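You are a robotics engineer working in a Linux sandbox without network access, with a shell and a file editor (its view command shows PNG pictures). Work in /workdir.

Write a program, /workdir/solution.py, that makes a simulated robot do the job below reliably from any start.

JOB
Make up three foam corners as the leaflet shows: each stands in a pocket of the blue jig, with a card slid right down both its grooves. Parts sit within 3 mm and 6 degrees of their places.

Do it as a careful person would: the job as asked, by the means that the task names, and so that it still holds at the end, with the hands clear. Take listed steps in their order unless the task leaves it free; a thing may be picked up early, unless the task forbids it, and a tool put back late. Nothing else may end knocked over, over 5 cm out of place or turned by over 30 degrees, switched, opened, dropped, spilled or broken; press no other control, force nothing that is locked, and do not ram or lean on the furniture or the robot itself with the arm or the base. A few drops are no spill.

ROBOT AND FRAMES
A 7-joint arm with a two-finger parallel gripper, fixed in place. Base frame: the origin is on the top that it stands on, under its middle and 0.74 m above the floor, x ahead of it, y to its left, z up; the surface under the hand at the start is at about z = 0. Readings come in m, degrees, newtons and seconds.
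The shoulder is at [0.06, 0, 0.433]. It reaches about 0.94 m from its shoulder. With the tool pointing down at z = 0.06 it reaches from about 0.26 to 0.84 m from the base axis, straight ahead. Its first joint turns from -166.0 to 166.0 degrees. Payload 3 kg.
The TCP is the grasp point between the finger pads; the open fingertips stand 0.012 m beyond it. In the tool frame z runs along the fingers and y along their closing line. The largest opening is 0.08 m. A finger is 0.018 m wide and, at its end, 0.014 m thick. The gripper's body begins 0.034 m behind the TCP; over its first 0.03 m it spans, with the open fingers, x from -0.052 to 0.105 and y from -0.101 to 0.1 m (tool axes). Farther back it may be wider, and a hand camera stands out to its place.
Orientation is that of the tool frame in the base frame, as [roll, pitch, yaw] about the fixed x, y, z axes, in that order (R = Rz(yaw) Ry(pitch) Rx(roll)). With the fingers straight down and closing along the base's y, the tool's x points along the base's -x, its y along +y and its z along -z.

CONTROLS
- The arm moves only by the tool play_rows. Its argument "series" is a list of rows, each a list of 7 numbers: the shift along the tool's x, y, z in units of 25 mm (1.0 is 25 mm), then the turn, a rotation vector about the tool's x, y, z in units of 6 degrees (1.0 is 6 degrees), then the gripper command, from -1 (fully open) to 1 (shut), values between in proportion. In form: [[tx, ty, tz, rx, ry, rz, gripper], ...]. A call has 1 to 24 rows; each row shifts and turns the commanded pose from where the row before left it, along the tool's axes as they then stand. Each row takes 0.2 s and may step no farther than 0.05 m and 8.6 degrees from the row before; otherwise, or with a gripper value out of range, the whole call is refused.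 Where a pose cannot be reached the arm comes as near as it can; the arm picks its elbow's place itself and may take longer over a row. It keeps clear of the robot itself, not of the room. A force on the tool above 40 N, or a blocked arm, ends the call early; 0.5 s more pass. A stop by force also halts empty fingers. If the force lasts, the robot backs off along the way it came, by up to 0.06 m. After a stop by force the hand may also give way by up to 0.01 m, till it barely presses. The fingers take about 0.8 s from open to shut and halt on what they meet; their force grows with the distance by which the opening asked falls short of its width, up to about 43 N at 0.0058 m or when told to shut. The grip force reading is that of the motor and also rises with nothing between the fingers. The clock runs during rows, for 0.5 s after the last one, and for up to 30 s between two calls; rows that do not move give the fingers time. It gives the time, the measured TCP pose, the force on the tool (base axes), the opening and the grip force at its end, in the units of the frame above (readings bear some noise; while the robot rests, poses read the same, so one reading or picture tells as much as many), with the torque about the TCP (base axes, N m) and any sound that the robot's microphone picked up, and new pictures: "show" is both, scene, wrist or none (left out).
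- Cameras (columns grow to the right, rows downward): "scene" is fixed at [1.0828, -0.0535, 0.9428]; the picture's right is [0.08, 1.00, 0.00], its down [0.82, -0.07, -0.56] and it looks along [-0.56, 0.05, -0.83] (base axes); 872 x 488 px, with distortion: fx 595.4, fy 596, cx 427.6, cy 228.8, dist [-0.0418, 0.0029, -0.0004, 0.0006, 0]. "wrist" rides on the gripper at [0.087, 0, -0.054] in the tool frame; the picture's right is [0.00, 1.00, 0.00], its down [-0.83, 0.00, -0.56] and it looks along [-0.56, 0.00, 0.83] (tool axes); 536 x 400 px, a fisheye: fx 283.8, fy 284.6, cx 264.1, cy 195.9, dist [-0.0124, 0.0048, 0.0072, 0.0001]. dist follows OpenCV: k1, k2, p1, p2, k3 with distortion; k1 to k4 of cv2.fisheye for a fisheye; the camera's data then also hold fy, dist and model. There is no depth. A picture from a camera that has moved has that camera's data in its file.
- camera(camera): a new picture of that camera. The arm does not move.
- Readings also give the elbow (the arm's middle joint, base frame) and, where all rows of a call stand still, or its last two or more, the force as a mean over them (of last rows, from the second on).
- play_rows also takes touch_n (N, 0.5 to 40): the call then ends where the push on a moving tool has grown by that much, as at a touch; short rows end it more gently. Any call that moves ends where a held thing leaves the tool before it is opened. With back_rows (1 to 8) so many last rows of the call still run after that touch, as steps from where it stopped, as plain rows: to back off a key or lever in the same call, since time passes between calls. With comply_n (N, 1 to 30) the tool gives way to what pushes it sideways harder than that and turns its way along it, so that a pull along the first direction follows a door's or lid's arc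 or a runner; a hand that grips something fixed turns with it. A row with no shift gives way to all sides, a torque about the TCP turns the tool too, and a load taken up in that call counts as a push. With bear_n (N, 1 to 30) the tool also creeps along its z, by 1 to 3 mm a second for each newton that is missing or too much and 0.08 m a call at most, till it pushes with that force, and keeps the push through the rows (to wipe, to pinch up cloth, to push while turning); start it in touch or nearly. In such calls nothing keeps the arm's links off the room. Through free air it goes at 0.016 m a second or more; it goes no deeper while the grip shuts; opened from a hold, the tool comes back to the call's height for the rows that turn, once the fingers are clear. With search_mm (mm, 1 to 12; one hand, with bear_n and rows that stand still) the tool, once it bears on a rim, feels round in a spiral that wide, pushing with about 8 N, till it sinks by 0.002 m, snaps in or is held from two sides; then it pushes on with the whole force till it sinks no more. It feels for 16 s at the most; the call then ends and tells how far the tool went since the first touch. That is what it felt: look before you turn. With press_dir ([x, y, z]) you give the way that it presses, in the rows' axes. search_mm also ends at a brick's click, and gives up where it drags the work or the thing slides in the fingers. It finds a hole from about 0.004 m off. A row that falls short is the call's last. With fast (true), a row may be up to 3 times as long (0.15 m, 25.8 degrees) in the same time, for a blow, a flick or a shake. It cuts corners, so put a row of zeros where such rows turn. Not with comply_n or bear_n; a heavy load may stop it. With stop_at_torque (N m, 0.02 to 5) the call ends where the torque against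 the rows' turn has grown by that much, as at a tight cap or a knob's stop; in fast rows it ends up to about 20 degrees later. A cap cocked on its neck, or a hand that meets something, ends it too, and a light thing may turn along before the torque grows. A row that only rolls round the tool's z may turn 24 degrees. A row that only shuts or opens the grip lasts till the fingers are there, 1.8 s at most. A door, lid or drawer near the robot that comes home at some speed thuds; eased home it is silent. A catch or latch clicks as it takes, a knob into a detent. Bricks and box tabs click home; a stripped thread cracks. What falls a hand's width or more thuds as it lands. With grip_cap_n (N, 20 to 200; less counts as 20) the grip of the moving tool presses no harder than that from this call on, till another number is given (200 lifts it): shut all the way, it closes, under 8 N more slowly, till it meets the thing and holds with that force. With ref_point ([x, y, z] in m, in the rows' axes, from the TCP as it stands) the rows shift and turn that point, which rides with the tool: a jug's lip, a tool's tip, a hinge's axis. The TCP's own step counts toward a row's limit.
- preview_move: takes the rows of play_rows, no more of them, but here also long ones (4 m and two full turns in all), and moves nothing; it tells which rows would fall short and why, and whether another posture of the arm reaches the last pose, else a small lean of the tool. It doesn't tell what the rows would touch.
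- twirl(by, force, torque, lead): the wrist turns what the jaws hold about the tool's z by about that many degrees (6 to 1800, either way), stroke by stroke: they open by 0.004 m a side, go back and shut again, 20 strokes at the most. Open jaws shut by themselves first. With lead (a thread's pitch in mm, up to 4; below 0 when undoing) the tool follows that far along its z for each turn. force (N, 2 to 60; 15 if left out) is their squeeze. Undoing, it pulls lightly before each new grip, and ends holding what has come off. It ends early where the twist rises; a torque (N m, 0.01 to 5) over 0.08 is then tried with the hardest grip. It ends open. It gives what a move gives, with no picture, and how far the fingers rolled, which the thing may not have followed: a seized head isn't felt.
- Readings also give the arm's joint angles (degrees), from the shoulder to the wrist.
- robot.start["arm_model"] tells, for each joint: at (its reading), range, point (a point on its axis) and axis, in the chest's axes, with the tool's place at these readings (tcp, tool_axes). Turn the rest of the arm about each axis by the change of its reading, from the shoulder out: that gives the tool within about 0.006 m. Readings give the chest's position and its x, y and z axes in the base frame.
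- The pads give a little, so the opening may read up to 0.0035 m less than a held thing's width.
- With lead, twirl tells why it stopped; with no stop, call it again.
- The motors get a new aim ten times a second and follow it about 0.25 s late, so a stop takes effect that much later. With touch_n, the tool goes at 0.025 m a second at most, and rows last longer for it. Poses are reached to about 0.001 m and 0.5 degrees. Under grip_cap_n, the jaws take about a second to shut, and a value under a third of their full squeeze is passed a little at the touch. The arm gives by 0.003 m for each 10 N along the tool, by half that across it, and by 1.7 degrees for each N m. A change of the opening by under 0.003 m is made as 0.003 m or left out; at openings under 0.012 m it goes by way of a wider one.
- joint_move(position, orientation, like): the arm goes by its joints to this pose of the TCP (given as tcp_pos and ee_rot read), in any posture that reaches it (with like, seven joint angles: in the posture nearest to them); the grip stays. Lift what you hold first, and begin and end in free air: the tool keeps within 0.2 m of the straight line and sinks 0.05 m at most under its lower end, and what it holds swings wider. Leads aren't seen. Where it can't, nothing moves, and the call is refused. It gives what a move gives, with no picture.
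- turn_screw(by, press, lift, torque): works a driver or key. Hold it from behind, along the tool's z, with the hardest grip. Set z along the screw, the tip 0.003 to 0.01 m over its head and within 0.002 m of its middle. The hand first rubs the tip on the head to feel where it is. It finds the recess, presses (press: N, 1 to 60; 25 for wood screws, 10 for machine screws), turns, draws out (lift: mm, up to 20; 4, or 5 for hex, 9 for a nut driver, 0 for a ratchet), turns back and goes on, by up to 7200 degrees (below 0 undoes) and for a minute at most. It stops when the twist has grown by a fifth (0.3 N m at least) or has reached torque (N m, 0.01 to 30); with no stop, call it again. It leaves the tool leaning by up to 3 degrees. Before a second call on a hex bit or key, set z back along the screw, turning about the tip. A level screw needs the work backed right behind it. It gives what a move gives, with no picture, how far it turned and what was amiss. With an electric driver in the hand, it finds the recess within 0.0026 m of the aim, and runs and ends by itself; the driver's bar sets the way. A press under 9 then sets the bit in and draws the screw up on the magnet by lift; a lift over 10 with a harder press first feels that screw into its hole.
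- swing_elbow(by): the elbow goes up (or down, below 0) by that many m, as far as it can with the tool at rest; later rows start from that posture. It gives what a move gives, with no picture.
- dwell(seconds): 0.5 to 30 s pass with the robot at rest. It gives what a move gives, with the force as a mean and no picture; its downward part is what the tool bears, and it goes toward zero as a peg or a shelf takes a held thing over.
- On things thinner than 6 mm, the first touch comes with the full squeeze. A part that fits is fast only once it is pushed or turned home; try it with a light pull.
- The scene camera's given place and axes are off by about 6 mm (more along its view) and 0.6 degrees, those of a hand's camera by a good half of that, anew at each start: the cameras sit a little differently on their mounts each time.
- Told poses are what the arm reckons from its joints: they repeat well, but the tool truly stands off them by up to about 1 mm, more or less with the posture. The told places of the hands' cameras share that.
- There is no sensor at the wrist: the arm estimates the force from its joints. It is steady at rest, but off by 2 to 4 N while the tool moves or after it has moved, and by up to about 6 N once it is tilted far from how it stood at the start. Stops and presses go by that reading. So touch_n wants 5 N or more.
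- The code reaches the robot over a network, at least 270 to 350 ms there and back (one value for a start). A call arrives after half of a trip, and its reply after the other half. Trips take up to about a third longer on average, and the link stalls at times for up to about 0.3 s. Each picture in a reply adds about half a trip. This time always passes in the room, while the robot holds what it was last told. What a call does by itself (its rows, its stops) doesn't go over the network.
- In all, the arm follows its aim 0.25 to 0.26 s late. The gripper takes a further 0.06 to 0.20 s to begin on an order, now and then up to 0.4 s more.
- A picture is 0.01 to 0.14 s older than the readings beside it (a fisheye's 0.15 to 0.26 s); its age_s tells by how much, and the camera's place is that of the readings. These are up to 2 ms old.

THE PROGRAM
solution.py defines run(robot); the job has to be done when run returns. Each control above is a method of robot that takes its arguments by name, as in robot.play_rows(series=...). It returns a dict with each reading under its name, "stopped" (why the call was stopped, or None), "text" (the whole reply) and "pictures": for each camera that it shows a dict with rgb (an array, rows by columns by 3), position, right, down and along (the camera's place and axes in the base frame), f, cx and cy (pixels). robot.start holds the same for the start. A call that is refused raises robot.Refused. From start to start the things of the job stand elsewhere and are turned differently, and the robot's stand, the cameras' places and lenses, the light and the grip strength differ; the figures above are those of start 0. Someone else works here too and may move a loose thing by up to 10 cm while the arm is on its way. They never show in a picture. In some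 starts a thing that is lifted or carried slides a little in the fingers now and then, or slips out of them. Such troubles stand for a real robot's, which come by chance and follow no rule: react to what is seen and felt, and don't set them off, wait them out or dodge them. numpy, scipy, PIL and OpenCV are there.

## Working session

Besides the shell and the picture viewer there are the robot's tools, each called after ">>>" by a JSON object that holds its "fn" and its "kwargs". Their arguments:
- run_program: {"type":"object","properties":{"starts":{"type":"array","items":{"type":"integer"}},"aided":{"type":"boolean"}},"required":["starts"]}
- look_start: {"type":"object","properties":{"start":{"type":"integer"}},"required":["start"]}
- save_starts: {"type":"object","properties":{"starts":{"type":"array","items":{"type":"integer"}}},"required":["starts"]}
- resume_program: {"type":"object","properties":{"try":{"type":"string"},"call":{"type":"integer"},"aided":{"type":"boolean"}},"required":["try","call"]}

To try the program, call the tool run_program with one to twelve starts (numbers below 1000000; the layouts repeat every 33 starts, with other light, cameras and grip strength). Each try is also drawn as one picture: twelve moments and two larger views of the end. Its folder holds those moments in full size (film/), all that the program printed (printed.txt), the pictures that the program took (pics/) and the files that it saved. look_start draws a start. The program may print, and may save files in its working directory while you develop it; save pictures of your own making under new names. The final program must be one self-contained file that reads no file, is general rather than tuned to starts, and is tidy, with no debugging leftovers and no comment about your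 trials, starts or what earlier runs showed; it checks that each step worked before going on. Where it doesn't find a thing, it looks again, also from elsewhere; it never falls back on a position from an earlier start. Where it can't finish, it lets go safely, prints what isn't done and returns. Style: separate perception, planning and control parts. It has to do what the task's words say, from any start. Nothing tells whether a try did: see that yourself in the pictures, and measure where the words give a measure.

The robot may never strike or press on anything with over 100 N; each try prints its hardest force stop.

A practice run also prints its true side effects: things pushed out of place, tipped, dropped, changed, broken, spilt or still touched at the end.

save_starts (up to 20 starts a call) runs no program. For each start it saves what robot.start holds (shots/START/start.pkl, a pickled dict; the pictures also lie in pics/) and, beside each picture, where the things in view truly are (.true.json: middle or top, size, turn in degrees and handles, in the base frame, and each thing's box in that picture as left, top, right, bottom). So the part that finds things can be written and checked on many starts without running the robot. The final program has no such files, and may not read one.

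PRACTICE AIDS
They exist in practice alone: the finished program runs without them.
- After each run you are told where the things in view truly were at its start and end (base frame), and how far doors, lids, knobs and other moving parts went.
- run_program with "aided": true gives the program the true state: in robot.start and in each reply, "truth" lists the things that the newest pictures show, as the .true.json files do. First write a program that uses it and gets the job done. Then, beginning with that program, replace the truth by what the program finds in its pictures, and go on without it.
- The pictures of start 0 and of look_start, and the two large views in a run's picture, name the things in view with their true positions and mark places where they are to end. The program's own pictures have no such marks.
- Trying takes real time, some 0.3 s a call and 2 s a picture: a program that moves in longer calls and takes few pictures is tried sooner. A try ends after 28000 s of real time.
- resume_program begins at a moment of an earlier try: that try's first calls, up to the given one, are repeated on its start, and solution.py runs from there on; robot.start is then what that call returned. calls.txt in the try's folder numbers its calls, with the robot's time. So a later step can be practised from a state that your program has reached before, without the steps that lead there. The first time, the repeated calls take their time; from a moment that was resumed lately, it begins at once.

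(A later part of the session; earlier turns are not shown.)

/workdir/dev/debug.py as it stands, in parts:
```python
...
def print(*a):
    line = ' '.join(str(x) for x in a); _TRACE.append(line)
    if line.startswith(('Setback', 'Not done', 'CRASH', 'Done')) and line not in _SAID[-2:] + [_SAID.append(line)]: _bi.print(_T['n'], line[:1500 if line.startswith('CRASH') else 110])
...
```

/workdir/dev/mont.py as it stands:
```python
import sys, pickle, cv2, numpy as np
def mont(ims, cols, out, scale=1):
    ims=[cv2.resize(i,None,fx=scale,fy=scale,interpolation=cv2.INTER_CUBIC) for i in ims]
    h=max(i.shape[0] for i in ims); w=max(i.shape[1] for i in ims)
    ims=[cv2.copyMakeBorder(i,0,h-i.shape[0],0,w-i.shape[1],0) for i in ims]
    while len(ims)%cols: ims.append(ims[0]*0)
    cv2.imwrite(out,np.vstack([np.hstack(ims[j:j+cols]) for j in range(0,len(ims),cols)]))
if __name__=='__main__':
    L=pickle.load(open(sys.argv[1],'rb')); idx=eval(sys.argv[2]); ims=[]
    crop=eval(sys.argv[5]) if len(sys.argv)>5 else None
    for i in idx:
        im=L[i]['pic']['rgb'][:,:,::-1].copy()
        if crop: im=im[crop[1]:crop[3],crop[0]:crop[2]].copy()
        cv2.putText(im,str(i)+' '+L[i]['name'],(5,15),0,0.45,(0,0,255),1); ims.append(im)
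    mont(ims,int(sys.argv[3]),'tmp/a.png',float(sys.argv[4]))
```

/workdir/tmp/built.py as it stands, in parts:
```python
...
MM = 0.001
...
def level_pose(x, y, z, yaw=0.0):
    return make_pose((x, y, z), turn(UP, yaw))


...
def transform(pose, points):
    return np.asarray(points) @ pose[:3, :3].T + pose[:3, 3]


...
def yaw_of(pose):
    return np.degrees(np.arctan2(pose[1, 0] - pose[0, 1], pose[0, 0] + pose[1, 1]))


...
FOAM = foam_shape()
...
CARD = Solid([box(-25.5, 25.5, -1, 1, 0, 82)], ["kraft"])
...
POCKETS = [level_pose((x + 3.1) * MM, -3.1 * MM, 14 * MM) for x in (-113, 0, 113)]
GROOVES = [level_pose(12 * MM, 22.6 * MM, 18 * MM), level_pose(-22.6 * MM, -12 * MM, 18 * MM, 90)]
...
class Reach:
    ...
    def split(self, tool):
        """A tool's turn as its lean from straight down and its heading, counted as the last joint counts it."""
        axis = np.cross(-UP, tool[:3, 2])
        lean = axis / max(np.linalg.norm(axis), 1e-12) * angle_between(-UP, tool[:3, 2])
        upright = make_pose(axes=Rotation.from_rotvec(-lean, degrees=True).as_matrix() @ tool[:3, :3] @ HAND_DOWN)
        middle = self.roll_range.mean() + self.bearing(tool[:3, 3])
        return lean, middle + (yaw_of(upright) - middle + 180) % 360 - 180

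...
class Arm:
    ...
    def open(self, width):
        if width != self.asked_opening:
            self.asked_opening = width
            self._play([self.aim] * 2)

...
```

>>> {"fn": "run_program", "kwargs": {"starts": [113,114,115,116,117,118,119,120,121,122,123,124]}}

```text
start 113: the program ran to its end; ended at 553 s after 266 calls; force stops 0; side effects: none; picture: runs/058_start113/film.png
truly, at the start (base frame, m): corner jig middle [0.429, 0.357, 0.015], turned 140.0 degrees; grooved foam corner middle [0.87, 0.263, 0.056], turned 119.0 degrees; kraft facing card middle [0.167, 0.394, 0.047], turned 180.0 degrees; kraft facing card middle [0.167, 0.335, 0.047], turned 180.0 degrees; grooved foam corner middle [0.682, 0.277, 0.056], turned -88.0 degrees; kraft facing card middle [0.167, 0.284, 0.047], turned 180.0 degrees; kraft facing card middle [0.083, 0.39, 0.047], turned 180.0 degrees; grooved foam corner middle [0.745, 0.401, 0.056], turned 93.0 degrees; kraft facing card middle [0.083, 0.335, 0.047], turned 180.0 degrees; kraft facing card middle [0.083, 0.28, 0.047], turned 180.0 degrees; card stand middle [0.125, 0.337, 0.012], turned 180.0 degrees; corner leaflet middle [0.426, 0.001, 0.133], turned -166.0 degrees
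truly, at the end (base frame, m): corner jig middle [0.429, 0.357, 0.015], turned 140.0 degrees; grooved foam corner middle [0.342, 0.434, 0.064], turned 140.0 degrees; kraft facing card middle [0.493, 0.278, 0.073], turned 140.0 degrees; kraft facing card middle [0.406, 0.35, 0.073], turned 140.0 degrees; grooved foam corner middle [0.516, 0.29, 0.064], turned 141.0 degrees; kraft facing card middle [0.318, 0.423, 0.073], turned 140.0 degrees; kraft facing card middle [0.541, 0.283, 0.073], turned 51.0 degrees; grooved foam corner middle [0.429, 0.361, 0.064], turned 140.0 degrees; kraft facing card middle [0.454, 0.354, 0.073], turned 50.0 degrees; kraft facing card middle [0.367, 0.427, 0.073], turned 50.0 degrees; card stand middle [0.124, 0.337, 0.012], turned 180.0 degrees
Done: three corners are made up.

start 114: the program ran to its end; ended at 602 s after 303 calls; force stops 0; side effects: none; picture: runs/058_start114/film.png
truly, at the start (base frame, m): corner jig middle [0.422, 0.354, 0.015], turned -58.0 degrees; grooved foam corner middle [0.846, 0.27, 0.056], turned 177.0 degrees; kraft facing card middle [0.217, 0.394, 0.047], turned 180.0 degrees; kraft facing card middle [0.217, 0.335, 0.047], turned 180.0 degrees; grooved foam corner middle [0.721, 0.287, 0.056], turned -95.0 degrees; kraft facing card middle [0.217, 0.284, 0.047], turned 180.0 degrees; kraft facing card middle [0.133, 0.39, 0.047], turned 180.0 degrees; grooved foam corner middle [0.799, 0.402, 0.056], turned 86.0 degrees; kraft facing card middle [0.133, 0.335, 0.047], turned 180.0 degrees; kraft facing card middle [0.133, 0.28, 0.047], turned 180.0 degrees; corner leaflet middle [0.5, 0.01, 0.133], turned 177.0 degrees
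truly, at the end (base frame, m): corner jig middle [0.422, 0.354, 0.015], turned -58.0 degrees; grooved foam corner middle [0.422, 0.349, 0.064], turned -58.0 degrees; kraft facing card middle [0.389, 0.449, 0.073], turned 122.0 degrees; kraft facing card middle [0.448, 0.352, 0.073], turned 122.0 degrees; grooved foam corner middle [0.363, 0.445, 0.064], turned -58.0 degrees; kraft facing card middle [0.505, 0.256, 0.073], turned 122.0 degrees; kraft facing card middle [0.341, 0.459, 0.073], turned 31.0 degrees; grooved foam corner middle [0.48, 0.253, 0.064], turned -58.0 degrees; kraft facing card middle [0.401, 0.364, 0.073], turned 31.0 degrees; kraft facing card middle [0.458, 0.267, 0.073], turned 32.0 degrees; card stand middle [0.176, 0.336, 0.012], turned 180.0 degrees
Setback: stopped in row 3: the held thing left the tool; the commanded pose is now the measured one.
Done: three corners are made up.

start 115: the program ran to its end; ended at 581 s after 275 calls; force stops 0; side effects: none; picture: runs/058_start115/film.png
truly, at the start (base frame, m): corner jig middle [0.492, 0.356, 0.015], turned 100.0 degrees; grooved foam corner middle [0.882, 0.234, 0.056], turned -115.0 degrees; kraft facing card middle [0.217, 0.394, 0.047], turned 180.0 degrees; kraft facing card middle [0.217, 0.335, 0.047], turned 180.0 degrees; grooved foam corner middle [0.737, 0.296, 0.056], turned -88.0 degrees; kraft facing card middle [0.217, 0.284, 0.047], turned 180.0 degrees; kraft facing card middle [0.133, 0.39, 0.047], turned 180.0 degrees; grooved foam corner middle [0.78, 0.492, 0.053], turned 110.0 degrees; kraft facing card middle [0.133, 0.335, 0.047], turned 180.0 degrees; kraft facing card middle [0.133, 0.28, 0.047], turned 180.0 degrees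; card stand middle [0.175, 0.337, 0.012], turned 180.0 degrees; corner leaflet middle [0.516, 0.013, 0.133], turned 166.0 degrees
truly, at the end (base frame, m): corner jig middle [0.492, 0.356, 0.015], turned 100.0 degrees; grooved foam corner middle [0.494, 0.361, 0.064], turned 100.0 degrees; kraft facing card middle [0.489, 0.255, 0.073], turned 99.0 degrees; kraft facing card middle [0.468, 0.367, 0.073], turned 100.0 degrees; grooved foam corner middle [0.514, 0.248, 0.064], turned 99.0 degrees; kraft facing card middle [0.45, 0.478, 0.073], turned 100.0 degrees; kraft facing card middle [0.528, 0.227, 0.073], turned 9.0 degrees; grooved foam corner middle [0.475, 0.471, 0.064], turned 99.0 degrees; kraft facing card middle [0.509, 0.34, 0.073], turned 10.0 degrees; kraft facing card middle [0.489, 0.449, 0.073], turned 9.0 degrees; card stand middle [0.174, 0.336, 0.012], turned 180.0 degrees
Done: three corners are made up.

start 116: the program ran to its end; ended at 668 s after 321 calls; force stops 0; side effects: none; picture: runs/058_start116/film.png
truly, at the start (base frame, m): corner jig middle [0.465, 0.337, 0.015], turned -180.0 degrees; grooved foam corner middle [0.88, 0.249, 0.056], turned -111.0 degrees; kraft facing card middle [0.217, 0.394, 0.047], turned 180.0 degrees; kraft facing card middle [0.217, 0.335, 0.047], turned 180.0 degrees; grooved foam corner middle [0.732, 0.277, 0.056], turned -88.0 degrees; kraft facing card middle [0.217, 0.284, 0.047], turned 180.0 degrees; kraft facing card middle [0.133, 0.39, 0.047], turned 180.0 degrees; grooved foam corner middle [0.778, 0.466, 0.056], turned -48.0 degrees; kraft facing card middle [0.133, 0.335, 0.047], turned 180.0 degrees; kraft facing card middle [0.133, 0.28, 0.047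], turned 180.0 degrees; card stand middle [0.175, 0.337, 0.012], turned 180.0 degrees
truly, at the end (base frame, m): corner jig middle [0.465, 0.337, 0.015], turned 180.0 degrees; grooved foam corner middle [0.462, 0.341, 0.064], turned -180.0 degrees; kraft facing card middle [0.565, 0.317, 0.073], turned 0.0 degrees; kraft facing card middle [0.451, 0.317, 0.073], turned 0.0 degrees; grooved foam corner middle [0.576, 0.341, 0.064], turned 180.0 degrees; kraft facing card middle [0.339, 0.317, 0.073], turned 180.0 degrees; kraft facing card middle [0.599, 0.352, 0.073], turned 91.0 degrees; grooved foam corner middle [0.349, 0.341, 0.064], turned 180.0 degrees; kraft facing card middle [0.485, 0.351, 0.073], turned 90.0 degrees; kraft facing card middle [0.373, 0.351, 0.073], turned 90.0 degrees; card stand middle [0.175, 0.338, 0.012], turned 180.0 degrees
Setback: the corner isn't where it was.
Done: three corners are made up.

start 117: the program ran to its end; ended at 533 s after 272 calls; force stops 0; side effects: none; picture: runs/058_start117/film.png
truly, at the start (base frame, m): corner jig middle [0.494, -0.123, 0.015], turned -96.0 degrees; grooved foam corner middle [0.721, -0.422, 0.056], turned 137.0 degrees; kraft facing card middle [0.326, 0.09, 0.047], turned 135.0 degrees; kraft facing card middle [0.285, 0.049, 0.047], turned 135.0 degrees; grooved foam corner middle [0.636, -0.328, 0.056], turned -135.0 degrees; kraft facing card middle [0.248, 0.012, 0.047], turned 135.0 degrees; kraft facing card middle [0.264, 0.147, 0.047], turned 135.0 degrees; grooved foam corner middle [0.77, -0.29, 0.056], turned 46.0 degrees; kraft facing card middle [0.225, 0.108, 0.047], turned 135.0 degrees; kraft facing card middle [0.186, 0.069, 0.047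], turned 135.0 degrees; card stand middle [0.256, 0.079, 0.012], turned 135.0 degrees
truly, at the end (base frame, m): corner jig middle [0.494, -0.123, 0.015], turned -96.0 degrees; grooved foam corner middle [0.478, -0.239, 0.064], turned -96.0 degrees; kraft facing card middle [0.524, -0.027, 0.073], turned 84.0 degrees; kraft facing card middle [0.512, -0.14, 0.073], turned 83.0 degrees; grooved foam corner middle [0.502, -0.014, 0.064], turned -96.0 degrees; kraft facing card middle [0.5, -0.251, 0.073], turned 84.0 degrees; kraft facing card middle [0.494, 0.011, 0.073], turned -6.0 degrees; grooved foam corner middle [0.49, -0.126, 0.064], turned -97.0 degrees; kraft facing card middle [0.482, -0.102, 0.073], turned -7.0 degrees; kraft facing card middle [0.469, -0.215, 0.073], turned -6.0 degrees; card stand middle [0.258, 0.08, 0.012], turned 135.0 degrees
Done: three corners are made up.

start 118: the program ran to its end; ended at 535 s after 257 calls; force stops 0; side effects: none; picture: runs/058_start118/film.png
truly, at the start (base frame, m): corner jig middle [0.498, 0.361, 0.015], turned 50.0 degrees; grooved foam corner middle [0.858, 0.275, 0.056], turned -176.0 degrees; kraft facing card middle [0.217, 0.394, 0.047], turned 180.0 degrees; kraft facing card middle [0.217, 0.335, 0.047], turned 180.0 degrees; grooved foam corner middle [0.732, 0.277, 0.056], turned -88.0 degrees; kraft facing card middle [0.217, 0.284, 0.047], turned 180.0 degrees; kraft facing card middle [0.133, 0.39, 0.047], turned 180.0 degrees; grooved foam corner middle [0.795, 0.401, 0.056], turned 93.0 degrees; kraft facing card middle [0.133, 0.335, 0.047], turned 180.0 degrees; kraft facing card middle [0.133, 0.28, 0.047], turned 180.0 degrees; corner leaflet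 middle [0.514, 0.034, 0.133], turned -178.0 degrees; corner board middle [0.795, 0.337, 0.003], turned -180.0 degrees
truly, at the end (base frame, m): corner jig middle [0.498, 0.361, 0.015], turned 50.0 degrees; grooved foam corner middle [0.575, 0.45, 0.064], turned 50.0 degrees; kraft facing card middle [0.419, 0.3, 0.073], turned 50.0 degrees; kraft facing card middle [0.491, 0.386, 0.073], turned 50.0 degrees; grooved foam corner middle [0.431, 0.277, 0.064], turned 50.0 degrees; kraft facing card middle [0.564, 0.473, 0.073], turned 50.0 degrees; kraft facing card middle [0.424, 0.251, 0.073], turned 140.0 degrees; grooved foam corner middle [0.503, 0.363, 0.064], turned 50.0 degrees; kraft facing card middle [0.496, 0.338, 0.073], turned 140.0 degrees; kraft facing card middle [0.569, 0.424, 0.073], turned 140.0 degrees; card stand middle [0.175, 0.337, 0.012], turned -180.0 degrees
Done: three corners are made up.

start 119: the program ran to its end; ended at 634 s after 297 calls; force stops 0; side effects: none; picture: runs/058_start119/film.png
truly, at the start (base frame, m): corner jig middle [0.448, 0.305, 0.015], turned 144.0 degrees; grooved foam corner middle [0.858, 0.225, 0.056], turned -176.0 degrees; kraft facing card middle [0.217, 0.344, 0.047], turned 180.0 degrees; kraft facing card middle [0.217, 0.285, 0.047], turned 180.0 degrees; grooved foam corner middle [0.732, 0.227, 0.056], turned -88.0 degrees; kraft facing card middle [0.217, 0.234, 0.047], turned 180.0 degrees; kraft facing card middle [0.133, 0.34, 0.047], turned 180.0 degrees; grooved foam corner middle [0.779, 0.422, 0.055], turned 50.0 degrees; kraft facing card middle [0.133, 0.285, 0.047], turned 180.0 degrees; kraft facing card middle [0.133, 0.23, 0.047], turned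 180.0 degrees; corner leaflet middle [0.515, -0.02, 0.133], turned 178.0 degrees
truly, at the end (base frame, m): corner jig middle [0.448, 0.305, 0.015], turned 144.0 degrees; grooved foam corner middle [0.447, 0.309, 0.064], turned 144.0 degrees; kraft facing card middle [0.514, 0.23, 0.073], turned 144.0 degrees; kraft facing card middle [0.425, 0.295, 0.073], turned 144.0 degrees; grooved foam corner middle [0.537, 0.243, 0.064], turned 144.0 degrees; kraft facing card middle [0.333, 0.364, 0.073], turned 143.0 degrees; kraft facing card middle [0.562, 0.238, 0.073], turned 54.0 degrees; grooved foam corner middle [0.356, 0.377, 0.064], turned 143.0 degrees; kraft facing card middle [0.472, 0.303, 0.073], turned 53.0 degrees; kraft facing card middle [0.382, 0.371, 0.073], turned 53.0 degrees; card stand middle [0.174, 0.287, 0.012], turned 180.0 degrees
Setback: stopped in row 3: the held thing left the tool; the commanded pose is now the measured one.
Done: three corners are made up.

start 120: the program ran to its end; ended at 530 s after 262 calls; force stops 0; side effects: none; picture: runs/058_start120/film.png
truly, at the start (base frame, m): corner jig middle [0.423, 0.37, 0.015], turned -101.0 degrees; grooved foam corner middle [0.85, 0.273, 0.055], turned 134.0 degrees; kraft facing card middle [0.167, 0.394, 0.047], turned 180.0 degrees; kraft facing card middle [0.167, 0.335, 0.047], turned 180.0 degrees; grooved foam corner middle [0.65, 0.289, 0.056], turned -88.0 degrees; kraft facing card middle [0.167, 0.284, 0.047], turned 180.0 degrees; kraft facing card middle [0.083, 0.39, 0.047], turned 180.0 degrees; grooved foam corner middle [0.695, 0.486, 0.056], turned 137.0 degrees; kraft facing card middle [0.083, 0.335, 0.047], turned 180.0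 degrees; kraft facing card middle [0.083, 0.28, 0.047], turned 180.0 degrees; card stand middle [0.125, 0.337, 0.012], turned 180.0 degrees
truly, at the end (base frame, m): corner jig middle [0.423, 0.37, 0.015], turned -101.0 degrees; grooved foam corner middle [0.398, 0.257, 0.064], turned -101.0 degrees; kraft facing card middle [0.461, 0.465, 0.073], turned 79.0 degrees; kraft facing card middle [0.441, 0.352, 0.073], turned 79.0 degrees; grooved foam corner middle [0.439, 0.479, 0.064], turned -101.0 degrees; kraft facing card middle [0.418, 0.243, 0.073], turned 79.0 degrees; kraft facing card middle [0.432, 0.504, 0.073], turned 169.0 degrees; grooved foam corner middle [0.419, 0.367, 0.064], turned -101.0 degrees; kraft facing card middle [0.413, 0.392, 0.073], turned 169.0 degrees; kraft facing card middle [0.392, 0.282, 0.073], turned 169.0 degrees; card stand middle [0.125, 0.338, 0.012], turned 180.0 degrees
Done: three corners are made up.

start 121: the program ran to its end; ended at 568 s after 282 calls; force stops 1, the hardest at 40 N; side effects: none; picture: runs/058_start121/film.png
truly, at the start (base frame, m): corner jig middle [0.433, 0.37, 0.015], turned 77.0 degrees; grooved foam corner middle [0.846, 0.331, 0.056], turned -170.0 degrees; kraft facing card middle [0.217, 0.394, 0.047], turned 180.0 degrees; kraft facing card middle [0.217, 0.335, 0.047], turned 180.0 degrees; grooved foam corner middle [0.72, 0.32, 0.056], turned -82.0 degrees; kraft facing card middle [0.217, 0.284, 0.047], turned 180.0 degrees; kraft facing card middle [0.133, 0.39, 0.047], turned 180.0 degrees; grooved foam corner middle [0.77, 0.45, 0.056], turned 99.0 degrees; kraft facing card middle [0.133, 0.335, 0.047], turned 180.0 degrees; kraft facing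 card middle [0.133, 0.28, 0.047], turned 180.0 degrees; card stand middle [0.175, 0.337, 0.012], turned 180.0 degrees
truly, at the end (base frame, m): corner jig middle [0.433, 0.37, 0.015], turned 77.0 degrees; grooved foam corner middle [0.461, 0.484, 0.064], turned 77.0 degrees; kraft facing card middle [0.39, 0.279, 0.073], turned 77.0 degrees; kraft facing card middle [0.416, 0.388, 0.073], turned 77.0 degrees; grooved foam corner middle [0.412, 0.263, 0.064], turned 77.0 degrees; kraft facing card middle [0.441, 0.5, 0.073], turned 77.0 degrees; kraft facing card middle [0.416, 0.238, 0.073], turned 166.0 degrees; grooved foam corner middle [0.436, 0.373, 0.064], turned 77.0 degrees; kraft facing card middle [0.441, 0.348, 0.073], turned 167.0 degrees; kraft facing card middle [0.466, 0.458, 0.073], turned 168.0 degrees; card stand middle [0.174, 0.338, 0.012], turned 180.0 degrees
Done: three corners are made up.

start 122: the program ran to its end; ended at 699 s after 332 calls; force stops 0; side effects: none; picture: runs/058_start122/film.png
truly, at the start (base frame, m): corner jig middle [0.504, 0.369, 0.015], turned -61.0 degrees; grooved foam corner middle [0.91, 0.247, 0.056], turned 82.0 degrees; kraft facing card middle [0.231, 0.394, 0.047], turned 166.0 degrees; kraft facing card middle [0.217, 0.337, 0.047], turned 166.0 degrees; grooved foam corner middle [0.721, 0.277, 0.056], turned -89.0 degrees; kraft facing card middle [0.204, 0.287, 0.047], turned 166.0 degrees; kraft facing card middle [0.148, 0.411, 0.047], turned 166.0 degrees; grooved foam corner middle [0.791, 0.458, 0.056], turned -142.0 degrees; kraft facing card middle [0.135, 0.357, 0.047], turned 166.0 degrees; kraft facing card middle [0.122, 0.304, 0.047], turned 166.0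 degrees; corner leaflet middle [0.472, 0.05, 0.133], turned 172.0 degrees; card stand middle [0.176, 0.349, 0.012], turned 166.0 degrees
truly, at the end (base frame, m): corner jig middle [0.504, 0.369, 0.015], turned -61.0 degrees; grooved foam corner middle [0.557, 0.265, 0.064], turned -61.0 degrees; kraft facing card middle [0.474, 0.465, 0.073], turned 119.0 degrees; kraft facing card middle [0.428, 0.479, 0.073], turned 29.0 degrees; grooved foam corner middle [0.448, 0.463, 0.064], turned -61.0 degrees; kraft facing card middle [0.583, 0.268, 0.073], turned 119.0 degrees; kraft facing card middle [0.527, 0.367, 0.073], turned 119.0 degrees; grooved foam corner middle [0.501, 0.365, 0.064], turned -61.0 degrees; kraft facing card middle [0.48, 0.38, 0.073], turned 30.0 degrees; kraft facing card middle [0.537, 0.281, 0.073], turned 28.0 degrees; card stand middle [0.177, 0.35, 0.012], turned 166.0 degrees; corner leaflet middle [0.472, 0.05, 0.133], turned 172.0 degrees
Setback: stopped in row 19: the held thing left the tool; the commanded pose is now the measured one.
Done: three corners are made up.

start 123: the program ran to its end; ended at 548 s after 271 calls; force stops 0; side effects: none; picture: runs/058_start123/film.png
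truly, at the start (base frame, m): corner jig middle [0.404, 0.305, 0.015], turned 10.0 degrees; grooved foam corner middle [0.9, 0.252, 0.054], turned 137.0 degrees; kraft facing card middle [0.167, 0.394, 0.047], turned 180.0 degrees; kraft facing card middle [0.167, 0.335, 0.047], turned 180.0 degrees; grooved foam corner middle [0.665, 0.275, 0.056], turned -89.0 degrees; kraft facing card middle [0.167, 0.284, 0.047], turned 180.0 degrees; kraft facing card middle [0.083, 0.39, 0.047], turned 180.0 degrees; grooved foam corner middle [0.745, 0.463, 0.056], turned -131.0 degrees; kraft facing card middle [0.083, 0.335, 0.047], turned 180.0 degrees; kraft facing card middle [0.083, 0.28, 0.047], turned 180.0 degrees; corner leaflet middle [0.443, 0.037, 0.133], turned -172.0 degrees; corner board middle [0.73, 0.334, 0.003], turned 179.0 degrees
truly, at the end (base frame, m): corner jig middle [0.404, 0.305, 0.015], turned 10.0 degrees; grooved foam corner middle [0.519, 0.323, 0.064], turned 10.0 degrees; kraft facing card middle [0.304, 0.308, 0.073], turned 11.0 degrees; kraft facing card middle [0.415, 0.329, 0.073], turned 10.0 degrees; grooved foam corner middle [0.298, 0.283, 0.064], turned 10.0 degrees; kraft facing card middle [0.525, 0.348, 0.073], turned 10.0 degrees; kraft facing card middle [0.277, 0.267, 0.073], turned 100.0 degrees; grooved foam corner middle [0.409, 0.304, 0.064], turned 10.0 degrees; kraft facing card middle [0.388, 0.289, 0.073], turned 100.0 degrees; kraft facing card middle [0.497, 0.309, 0.073], turned 100.0 degrees; card stand middle [0.124, 0.338, 0.012], turned 179.0 degrees
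Done: three corners are made up.

start 124: the program ran to its end; ended at 547 s after 265 calls; force stops 0; side effects: none; picture: runs/058_start124/film.png
truly, at the start (base frame, m): corner jig middle [0.454, 0.294, 0.015], turned 73.0 degrees; grooved foam corner middle [0.858, 0.225, 0.056], turned -176.0 degrees; kraft facing card middle [0.217, 0.344, 0.047], turned 180.0 degrees; kraft facing card middle [0.217, 0.285, 0.047], turned 180.0 degrees; grooved foam corner middle [0.732, 0.227, 0.056], turned -88.0 degrees; kraft facing card middle [0.217, 0.234, 0.047], turned 180.0 degrees; kraft facing card middle [0.133, 0.34, 0.047], turned 180.0 degrees; grooved foam corner middle [0.777, 0.422, 0.056], turned 147.0 degrees; kraft facing card middle [0.133, 0.285, 0.047], turned 180.0 degrees; kraft facing card middle [0.133, 0.23, 0.047], turned 180.0 degrees; card stand middle [0.175, 0.287, 0.012], turned 180.0 degrees
truly, at the end (base frame, m): corner jig middle [0.454, 0.294, 0.015], turned 73.0 degrees; grooved foam corner middle [0.458, 0.296, 0.064], turned 73.0 degrees; kraft facing card middle [0.406, 0.205, 0.073], turned 73.0 degrees; kraft facing card middle [0.439, 0.313, 0.073], turned 73.0 degrees; grooved foam corner middle [0.426, 0.188, 0.064], turned 73.0 degrees; kraft facing card middle [0.471, 0.423, 0.073], turned 73.0 degrees; kraft facing card middle [0.429, 0.162, 0.073], turned -17.0 degrees; grooved foam corner middle [0.49, 0.406, 0.064], turned 73.0 degrees; kraft facing card middle [0.463, 0.271, 0.073], turned 163.0 degrees; kraft facing card middle [0.493, 0.38, 0.073], turned 163.0 degrees; card stand middle [0.175, 0.287, 0.012], turned -180.0 degrees
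Done: three corners are made up.
```

```bash
cd /workdir; md5sum solution.py; ls runs/058_start113 runs/058_start113/film | head -40; cat dev/ev.sh
```

```text
e80b40ba62bd4211adaeb8d05ca4f8ab  solution.py
runs/058_start113:
calls.txt
film
film.png
pics
printed.txt
solution.py

runs/058_start113/film:
00_0s.png
01_18s.png
02_59s.png
03_87s.png
04_114s.png
05_148s.png
06_180s.png
07_229s.png
08_290s.png
09_368s.png
10_456s.png
11_553s.png
#!/bin/bash
# ev.sh run : condensed events
for d in /workdir/runs/$(printf %03d $1)_start*; do echo "== ${d##*_}"; grep -v -E "restock|left the tool \(inj" $d/printed.txt | sed 's/Done //; s/  */ /g; s/\. / /g; s/\.\]/]/g; s/\[ /[/g' | cut -c1-90 | awk '/(card|foam) v/{printf "%s  ", $0; next}{print}'; done
```

View /workdir/runs/058_start122/film.png

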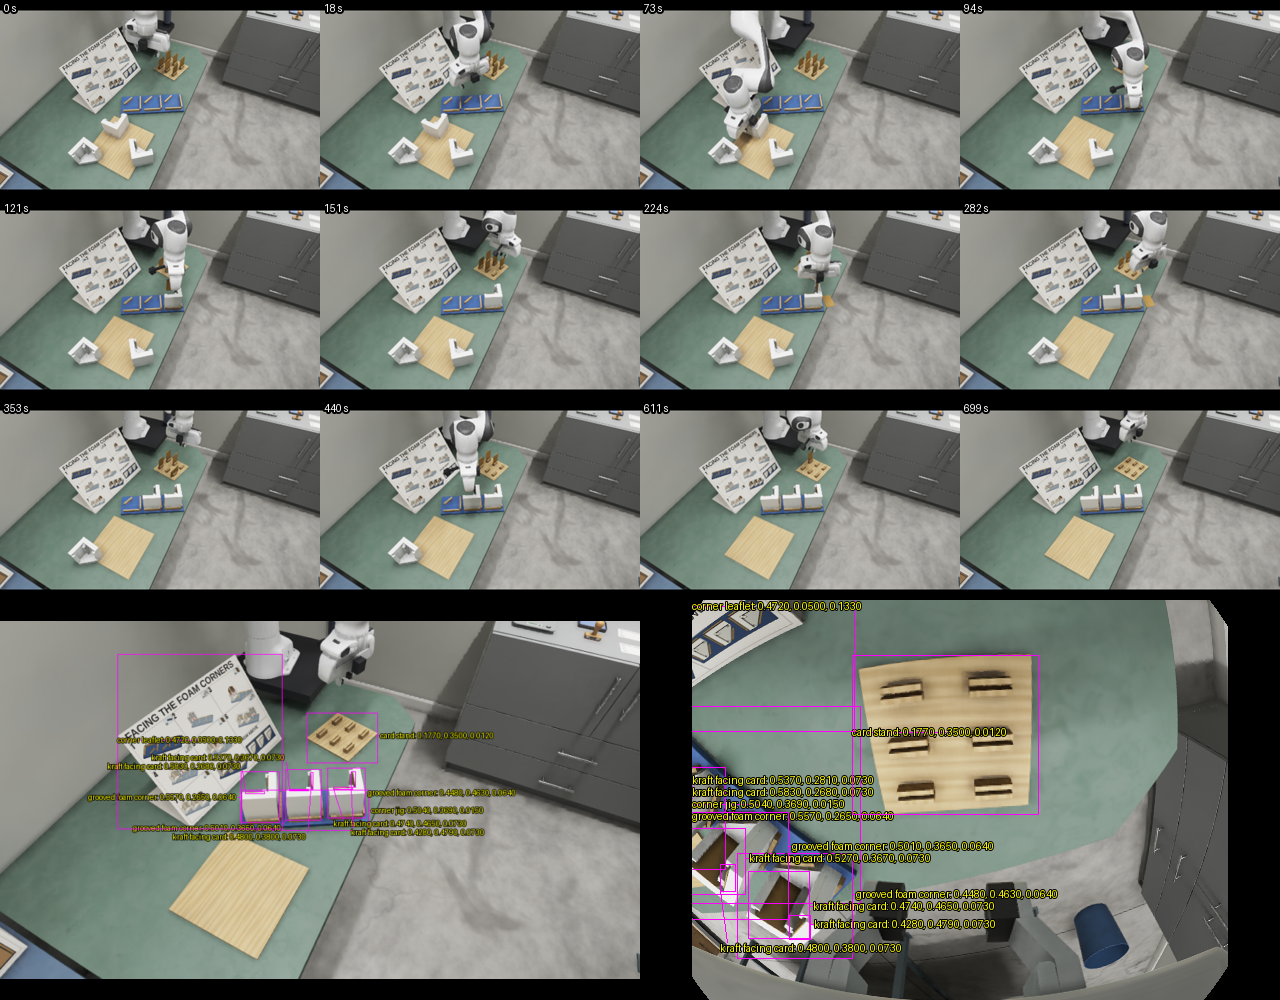

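```bash
cd /workdir; cat > dev/measure.py <<'EOF'
exec(open('/workdir/dev/lib.py').read())
# each line: start | jig x y yaw | foams (x y z yaw)x3 | cards (x y z yaw)x6, in mm
for line in open(sys.argv[1]):
    if not line.strip(): continue
    st, jig, foams, cards = line.split('|')
    jx, jy, jyaw = map(float, jig.split())
    F = np.array(foams.split(), float).reshape(-1, 4); C = np.array(cards.split(), float).reshape(-1, 4)
    best = None
    for dy in np.arange(-0.5, 0.51, 0.1):   # the jig's turn is told to a degree
        J = level_pose(jx * MM, jy * MM, 0, jyaw + dy); fe, ce, fa, ca, rel = [], [], [], [], []
        for P in POCKETS:
            want = transform(J @ P, FOAM.middle) / MM; f = F[np.linalg.norm(F[:, :3] - want, axis=1).argmin()]
            fe.append(np.linalg.norm(f[:3] - want)); fa.append(abs((f[3] - jyaw + 180) % 360 - 180))
            for G in GROOVES:
                want = transform(J @ P @ G, CARD.middle) / MM; c = C[np.linalg.norm(C[:, :3] - want, axis=1).argmin()]
                ce.append(np.linalg.norm(c[:3] - want)); ca.append(abs((c[3] - yaw_of(J @ P @ G) + 90) % 180 - 90))
                rel.append(np.linalg.norm(c[:3] - transform(level_pose(f[0] * MM, f[1] * MM, 0.014, f[3]) @ G, CARD.middle) / MM))
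        s = np.sum(np.square(fe + ce))
        if best is None or s < best[0]: best = (s, max(fe), max(fa), max(ce), max(ca), max(rel))
    print(st, 'foam %.1f mm %.0f deg; card (jig frame) %.1f mm %.0f deg; card (foam frame) %.1f mm' % best[1:], len(F), len(C))
EOF
cat > tmp/ends58.txt <<'EOF'
113|429 357 140|342 434 64 140 516 290 64 141 429 361 64 140|493 278 73 140 406 350 73 140 318 423 73 140 541 283 73 51 454 354 73 50 367 427 73 50
114|422 354 -58|422 349 64 -58 363 445 64 -58 480 253 64 -58|389 449 73 122 448 352 73 122 505 256 73 122 341 459 73 31 401 364 73 31 458 267 73 32
115|492 356 100|494 361 64 100 514 248 64 99 475 471 64 99|489 255 73 99 468 367 73 100 450 478 73 100 528 227 73 9 509 340 73 10 489 449 73 9
116|465 337 180|462 341 64 -180 576 341 64 180 349 341 64 180|565 317 73 0 451 317 73 0 339 317 73 180 599 352 73 91 485 351 73 90 373 351 73 90
117|494 -123 -96|478 -239 64 -96 502 -14 64 -96 490 -126 64 -97|524 -27 73 84 512 -140 73 83 500 -251 73 84 494 11 73 -6 482 -102 73 -7 469 -215 73 -6
118|498 361 50|575 450 64 50 431 277 64 50 503 363 64 50|419 300 73 50 491 386 73 50 564 473 73 50 424 251 73 140 496 338 73 140 569 424 73 140
119|448 305 144|447 309 64 144 537 243 64 144 356 377 64 143|514 230 73 144 425 295 73 144 333 364 73 143 562 238 73 54 472 303 73 53 382 371 73 53
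120|423 370 -101|398 257 64 -101 439 479 64 -101 419 367 64 -101|461 465 73 79 441 352 73 79 418 243 73 79 432 504 73 169 413 392 73 169 392 282 73 169
121|433 370 77|461 484 64 77 412 263 64 77 436 373 64 77|390 279 73 77 416 388 73 77 441 500 73 77 416 238 73 166 441 348 73 167 466 458 73 168
122|504 369 -61|557 265 64 -61 448 463 64 -61 501 365 64 -61|474 465 73 119 428 479 73 29 583 268 73 119 527 367 73 119 480 380 73 30 537 281 73 28
123|404 305 10|519 323 64 10 298 283 64 10 409 304 64 10|304 308 73 11 415 329 73 10 525 348 73 10 277 267 73 100 388 289 73 100 497 309 73 100
124|454 294 73|458 296 64 73 426 188 64 73 490 406 64 73|406 205 73 73 439 313 73 73 471 423 73 73 429 162 73 -17 463 271 73 163 493 380 73 163
EOF
python3 dev/measure.py tmp/ends58.txt; grep -n -i "stop" runs/058_start121/calls.txt | head; head -5 runs/058_start121/calls.txt | cut -c1-300
python3 - <<'EOF'
import cv2, glob, numpy as np
ims=[]
for s in range(113,125):
    f=sorted(glob.glob(f'/workdir/runs/058_start{s}/film/*.png'))[-1]
    im=cv2.imread(f); im=cv2.resize(im,(640,360)); cv2.putText(im,str(s),(5,25),0,.8,(0,255,255),2); ims.append(im)
cv2.imwrite('/workdir/tmp/ends58.png',np.vstack([np.hstack(ims[i:i+3]) for i in range(0,12,3)]))
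EOF
```

```text
113 foam 0.8 mm 1 deg; card (jig frame) 2.2 mm 1 deg; card (foam frame) 2.1 mm 3 6
114 foam 1.5 mm 0 deg; card (jig frame) 2.4 mm 0 deg; card (foam frame) 2.5 mm 3 6
115 foam 1.5 mm 1 deg; card (jig frame) 2.5 mm 1 deg; card (foam frame) 2.5 mm 3 6
116 foam 1.3 mm 0 deg; card (jig frame) 2.2 mm 1 deg; card (foam frame) 2.4 mm 3 6
117 foam 1.0 mm 1 deg; card (jig frame) 1.5 mm 1 deg; card (foam frame) 2.4 mm 3 6
118 foam 2.6 mm 0 deg; card (jig frame) 2.0 mm 0 deg; card (foam frame) 2.5 mm 3 6
119 foam 1.5 mm 1 deg; card (jig frame) 3.4 mm 0 deg; card (foam frame) 2.9 mm 3 6
120 foam 1.0 mm 0 deg; card (jig frame) 2.6 mm 0 deg; card (foam frame) 3.0 mm 3 6
121 foam 1.6 mm 0 deg; card (jig frame) 2.4 mm 1 deg; card (foam frame) 2.8 mm 3 6
122 foam 1.8 mm 0 deg; card (jig frame) 2.3 mm 1 deg; card (foam frame) 2.6 mm 3 6
123 foam 2.0 mm 0 deg; card (jig frame) 2.6 mm 1 deg; card (foam frame) 2.5 mm 3 6
124 foam 1.6 mm 0 deg; card (jig frame) 2.1 mm 0 deg; card (foam frame) 2.2 mm 3 6
1 0.9 s play_rows
2 2.2 s play_rows
3 8.7 s play_rows
4 10.5 s swing_elbow
5 11.6 s play_rows
```

View /workdir/tmp/ends58.png

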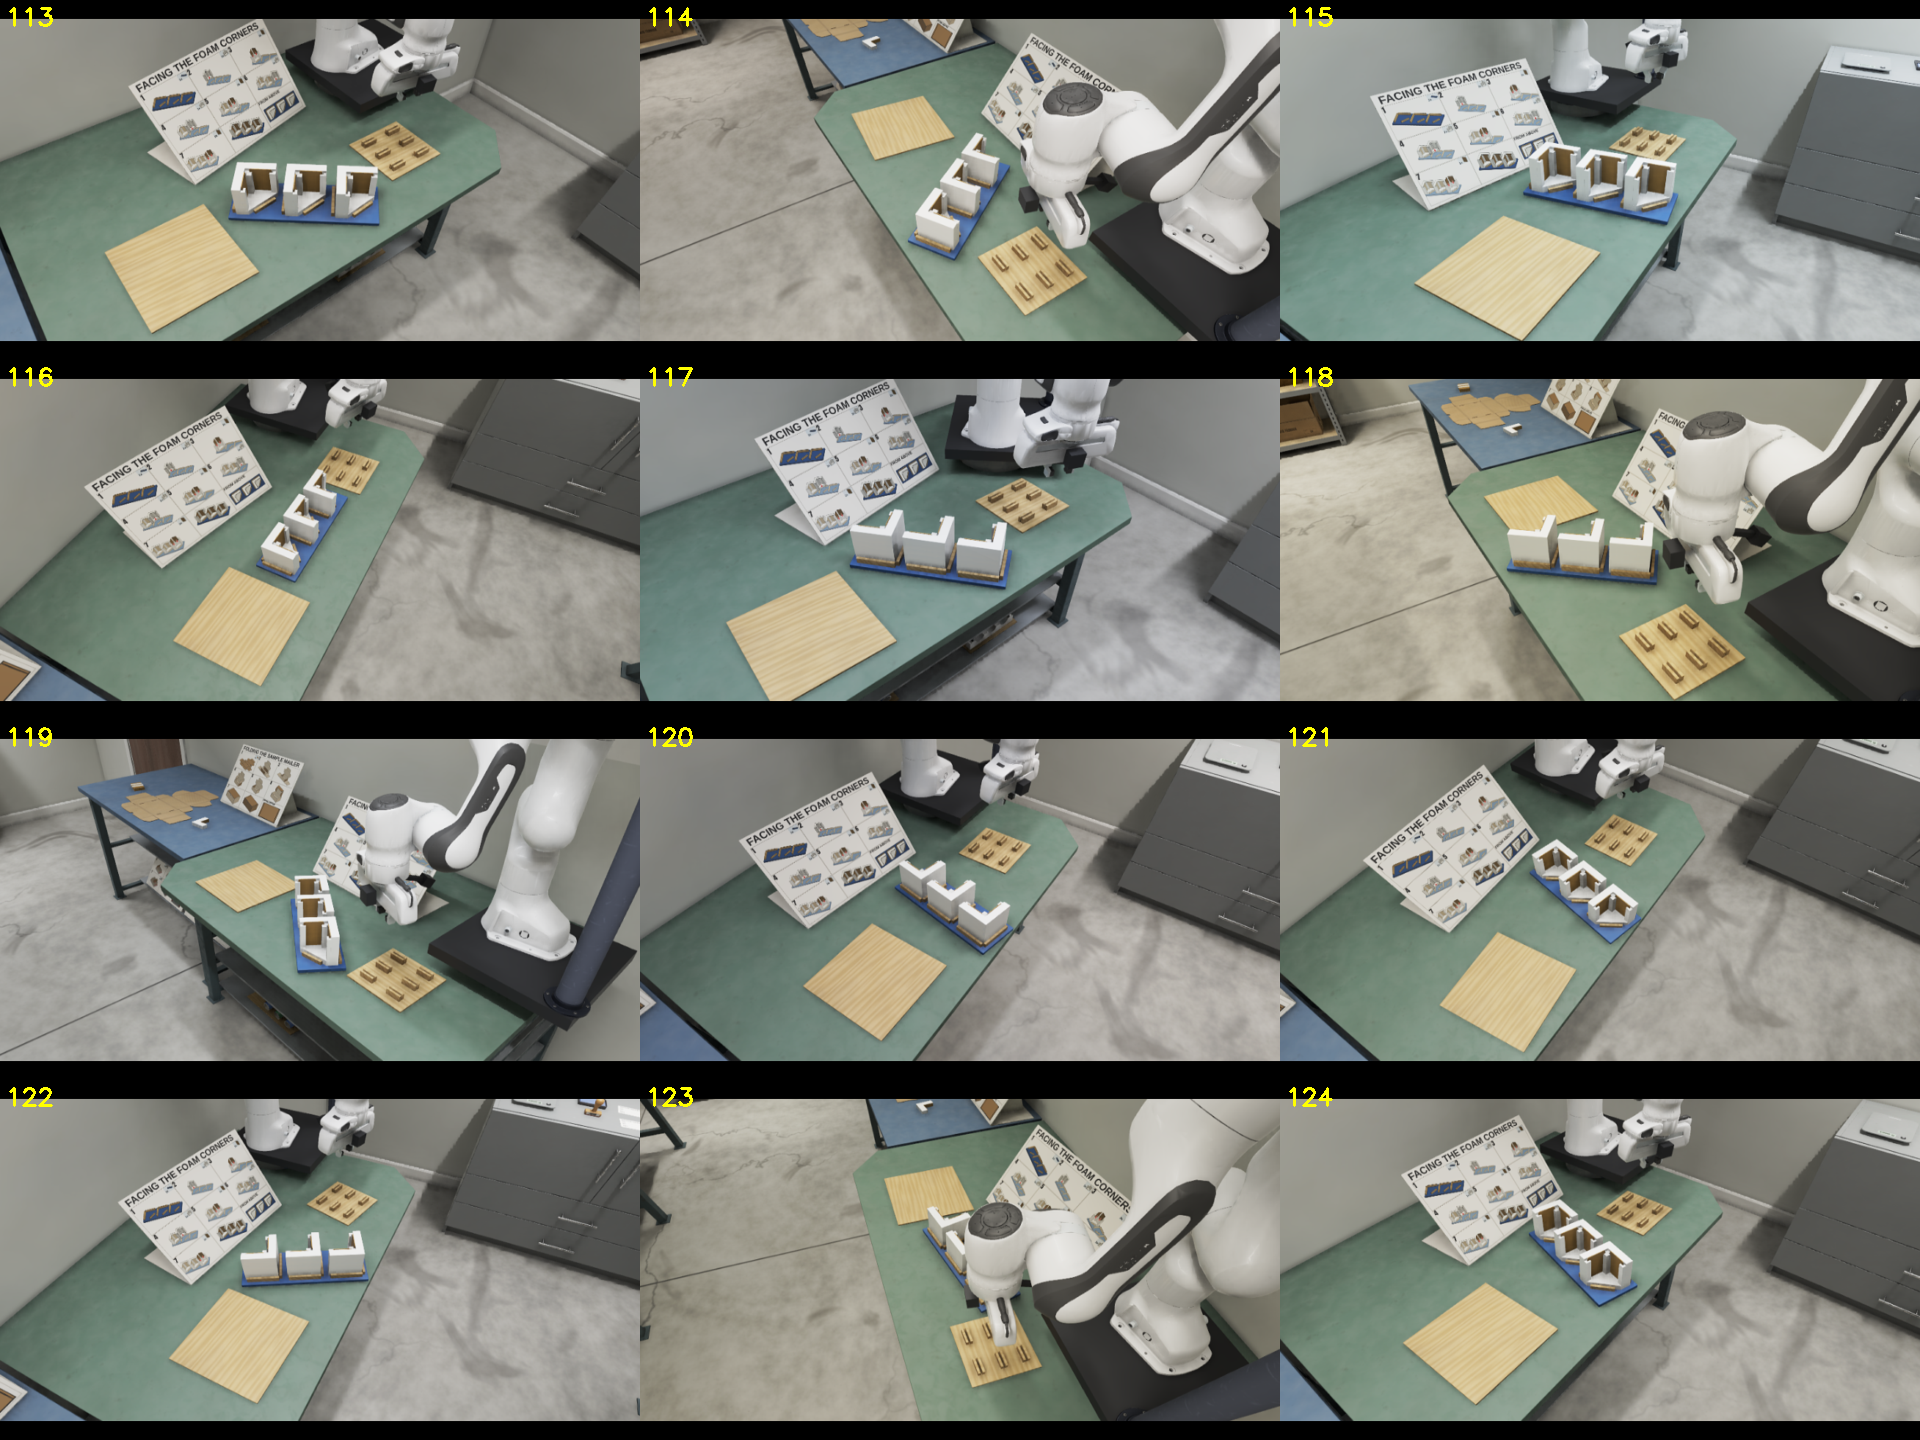

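```bash
cd /workdir; cat > tmp/t3.py <<'EOF'
exec(open('/workdir/dev/lib.py').read())
FE, CE, CR = [], [[], []], [[], []]
for line in open(sys.argv[1]):
    st, jig, foams, cards = line.split('|')
    jx, jy, jyaw = map(float, jig.split())
    F = np.array(foams.split(), float).reshape(-1, 4); C = np.array(cards.split(), float).reshape(-1, 4)
    J = level_pose(jx * MM, jy * MM, 0, jyaw); out = []
    for P in POCKETS:
        want = transform(J @ P, FOAM.middle) / MM; f = F[np.linalg.norm(F[:, :3] - want, axis=1).argmin()]
        FE.append((f[:3] - want) @ J[:3, :3]); FP = level_pose(f[0] * MM, f[1] * MM, 0.014, f[3])
        for g, G in enumerate(GROOVES):
            want = transform(J @ P @ G, CARD.middle) / MM; c = C[np.linalg.norm(C[:, :3] - want, axis=1).argmin()]
            CE[g].append((c[:3] - want) @ (J @ P @ G)[:3, :3])
            CR[g].append((c[:3] - transform(FP @ G, CARD.middle) / MM) @ (FP @ G)[:3, :3])
for n, a in (('foam', FE), ('card0 jig', CE[0]), ('card1 jig', CE[1]), ('card0 foam', CR[0]), ('card1 foam', CR[1])):
    a = np.array(a); print(n, 'mean', a.mean(0), 'sd', a.std(0), 'min', a.min(0), 'max', a.max(0))
FE = np.array(FE).reshape(-1, 3, 3); print('foam by pocket', FE.mean(0))
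EOF
python3 tmp/t3.py tmp/ends58.txt; cat shots/0/pics/000_scene.true.json | head -c 1500; grep -n "TOLERANCE" src/*.py | head; sed -n '/def inspect/,/^    def /p' src/f_scout.py
```

```text
foam mean [ 0.57 -0.09 -0.  ] sd [0.82 0.9  0.  ] min [-1.1  -1.99 -0.  ] max [2.49 1.46 0.  ]
card0 jig mean [-0.9  1.  -0. ] sd [0.9  0.93 0.  ] min [-2.61 -1.04 -0.  ] max [0.42 2.86 0.  ]
card1 jig mean [ 1.22  0.4  -0.  ] sd [1.1 0.8 0. ] min [-1.63 -0.96 -0.  ] max [2.95 1.76 0.  ]
card0 foam mean [-1.51  1.11 -0.  ] sd [0.47 0.55 0.  ] min [-2.46 -0.3  -0.  ] max [-0.69  2.44  0.  ]
card1 foam mean [ 1.28  0.95 -0.  ] sd [0.66 0.45 0.  ] min [-0.12 -0.15 -0.  ] max [2.48 1.82 0.  ]
foam by pocket [[ 0.68 -0.33 -0.  ]
 [ 0.47  0.04 -0.  ]
 [ 0.56  0.02 -0.  ]]
{"time_s": 0.0, "things": [{"name": "corner jig", "centre": [0.474, -0.057, 0.015], "size": [0.345, 0.12, 0.03], "yaw": 8.0, "tilt": 0, "foot_top_z": [0.0, 0.03], "box": [354, 162, 456, 330]}, {"name": "grooved foam corner", "centre": [0.734, -0.375, 0.056], "size": [0.09, 0.09, 0.1], "yaw": 153.0, "tilt": 0, "foot_top_z": [0.006, 0.106], "box": [152, 331, 234, 426]}, {"name": "kraft facing card", "centre": [0.361, 0.125, 0.047], "size": [0.051, 0.002, 0.082], "yaw": 135.0, "tilt": 2, "foot_top_z": [0.006, 0.088], "box": [480, 152, 500, 192]}, {"name": "kraft facing card", "centre": [0.32, 0.084, 0.047], "size": [0.051, 0.002, 0.082], "yaw": 135.0, "tilt": 2, "foot_top_z": [0.006, 0.088], "box": [458, 137, 475, 178]}, {"name": "grooved foam corner", "centre": [0.627, -0.308, 0.056], "size": [0.09, 0.09, 0.1], "yaw": -119.0, "tilt": 0, "foot_top_z": [0.006, 0.106], "box": [206, 282, 296, 358]}, {"name": "kraft facing card", "centre": [0.283, 0.047, 0.047], "size": [0.051, 0.002, 0.082], "yaw": 135.0, "tilt": 2, "foot_top_z":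 [0.006, 0.088], "box": [436, 124, 455, 165]}, {"name": "kraft facing card", "centre": [0.299, 0.182, 0.047], "size": [0.051, 0.002, 0.082], "yaw": 135.0, "tilt": 2, "foot_top_z": [0.006, 0.088], "box": [505, 125, 523, 167]}, {"name": "grooved foam corner", "centre": [0.741, -0.196, 0.056], "size": [0.09, 0.09, 0.1], "yaw": -64.0, "tilt": 0, "foot_top_z": [0.006, 0.106], "box": [293, 323, 363, 422]}, {"name": "kraft facing card", "centre": [0.261, 0.143, 0.src/f_scout.py:7:PLACE_TOLERANCE, TURN_TOLERANCE, HEIGHT_TOLERANCE = 2.0 * MM, 3.5, 2.5 * MM  # a little tighter than the job's
src/f_scout.py:297:                     if proud is not None and (abs(proud) < HEIGHT_TOLERANCE or (pocket, groove) in world.faced)}
src/g_job.py:545:        if self.arm.feel(at_height(tool, top), 2 * MM, 15) > 2 * HEIGHT_TOLERANCE:
src/g_job.py:563:        if np.linalg.norm(offset[:2]) > PLACE_TOLERANCE or abs(offset[5]) > TURN_TOLERANCE:
src/g_job.py:565:        elif prouds and prouds[highest] > HEIGHT_TOLERANCE:
    def inspect(self, pocket):
        """Look into a seated corner; gives its offset from its place and how far each card in it stands proud."""
        world = self.world
        foam = world.seated[pocket]
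        facing = yaw_of(foam) + 135 - self.reach.bearing(foam[:3, 3])
        for aside in (0, 25, -25):
            view = self.look_at(shifted(foam, 0.05 * UP), facing + aside, TRAVEL_HEIGHT, 50)
            jig = self.confirm(view, JIG, world.jig, doubts(3, 1, 0.2, 1), least=POSSIBLE)
            if jig is None:
                self.find_jig()
                raise Trouble("the jig wasn't where it had been")
            world.jig, seat = jig, jig @ POCKETS[pocket]
            foam = world.seated[pocket] = seat @ levelled(inverse(seat) @ foam)
            seen = self.confirm(view, FOAM, foam, doubts(3, 0.2, 0.1, 3))
            if seen is None:
                continue
            offset = step_between(seat, seen)
            prouds = {groove: card_stands_proud(view, seen, groove) if groove_shows(view, seen, groove)
                      else 0.0 if (pocket, groove) in world.faced else None for groove in range(len(GROOVES))}
            faced = {(pocket, groove) for groove, proud in prouds.items()
                     if proud is not None and (abs(proud) < HEIGHT_TOLERANCE or (pocket, groove) in world.faced)}
            if np.abs(offset[:2]).max() < 7 * MM and (faced == world.faced_at(pocket) or aside < 0):
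                world.seated[pocket], world.faced = seen, world.faced - world.faced_at(pocket) | faced
                return offset, {groove: prouds[groove] for _, groove in faced}
        world.faced -= world.faced_at(pocket)
        world.lose(FOAM, world.seated.pop(pocket))
        raise Trouble("the corner doesn't stand in its pocket")
```

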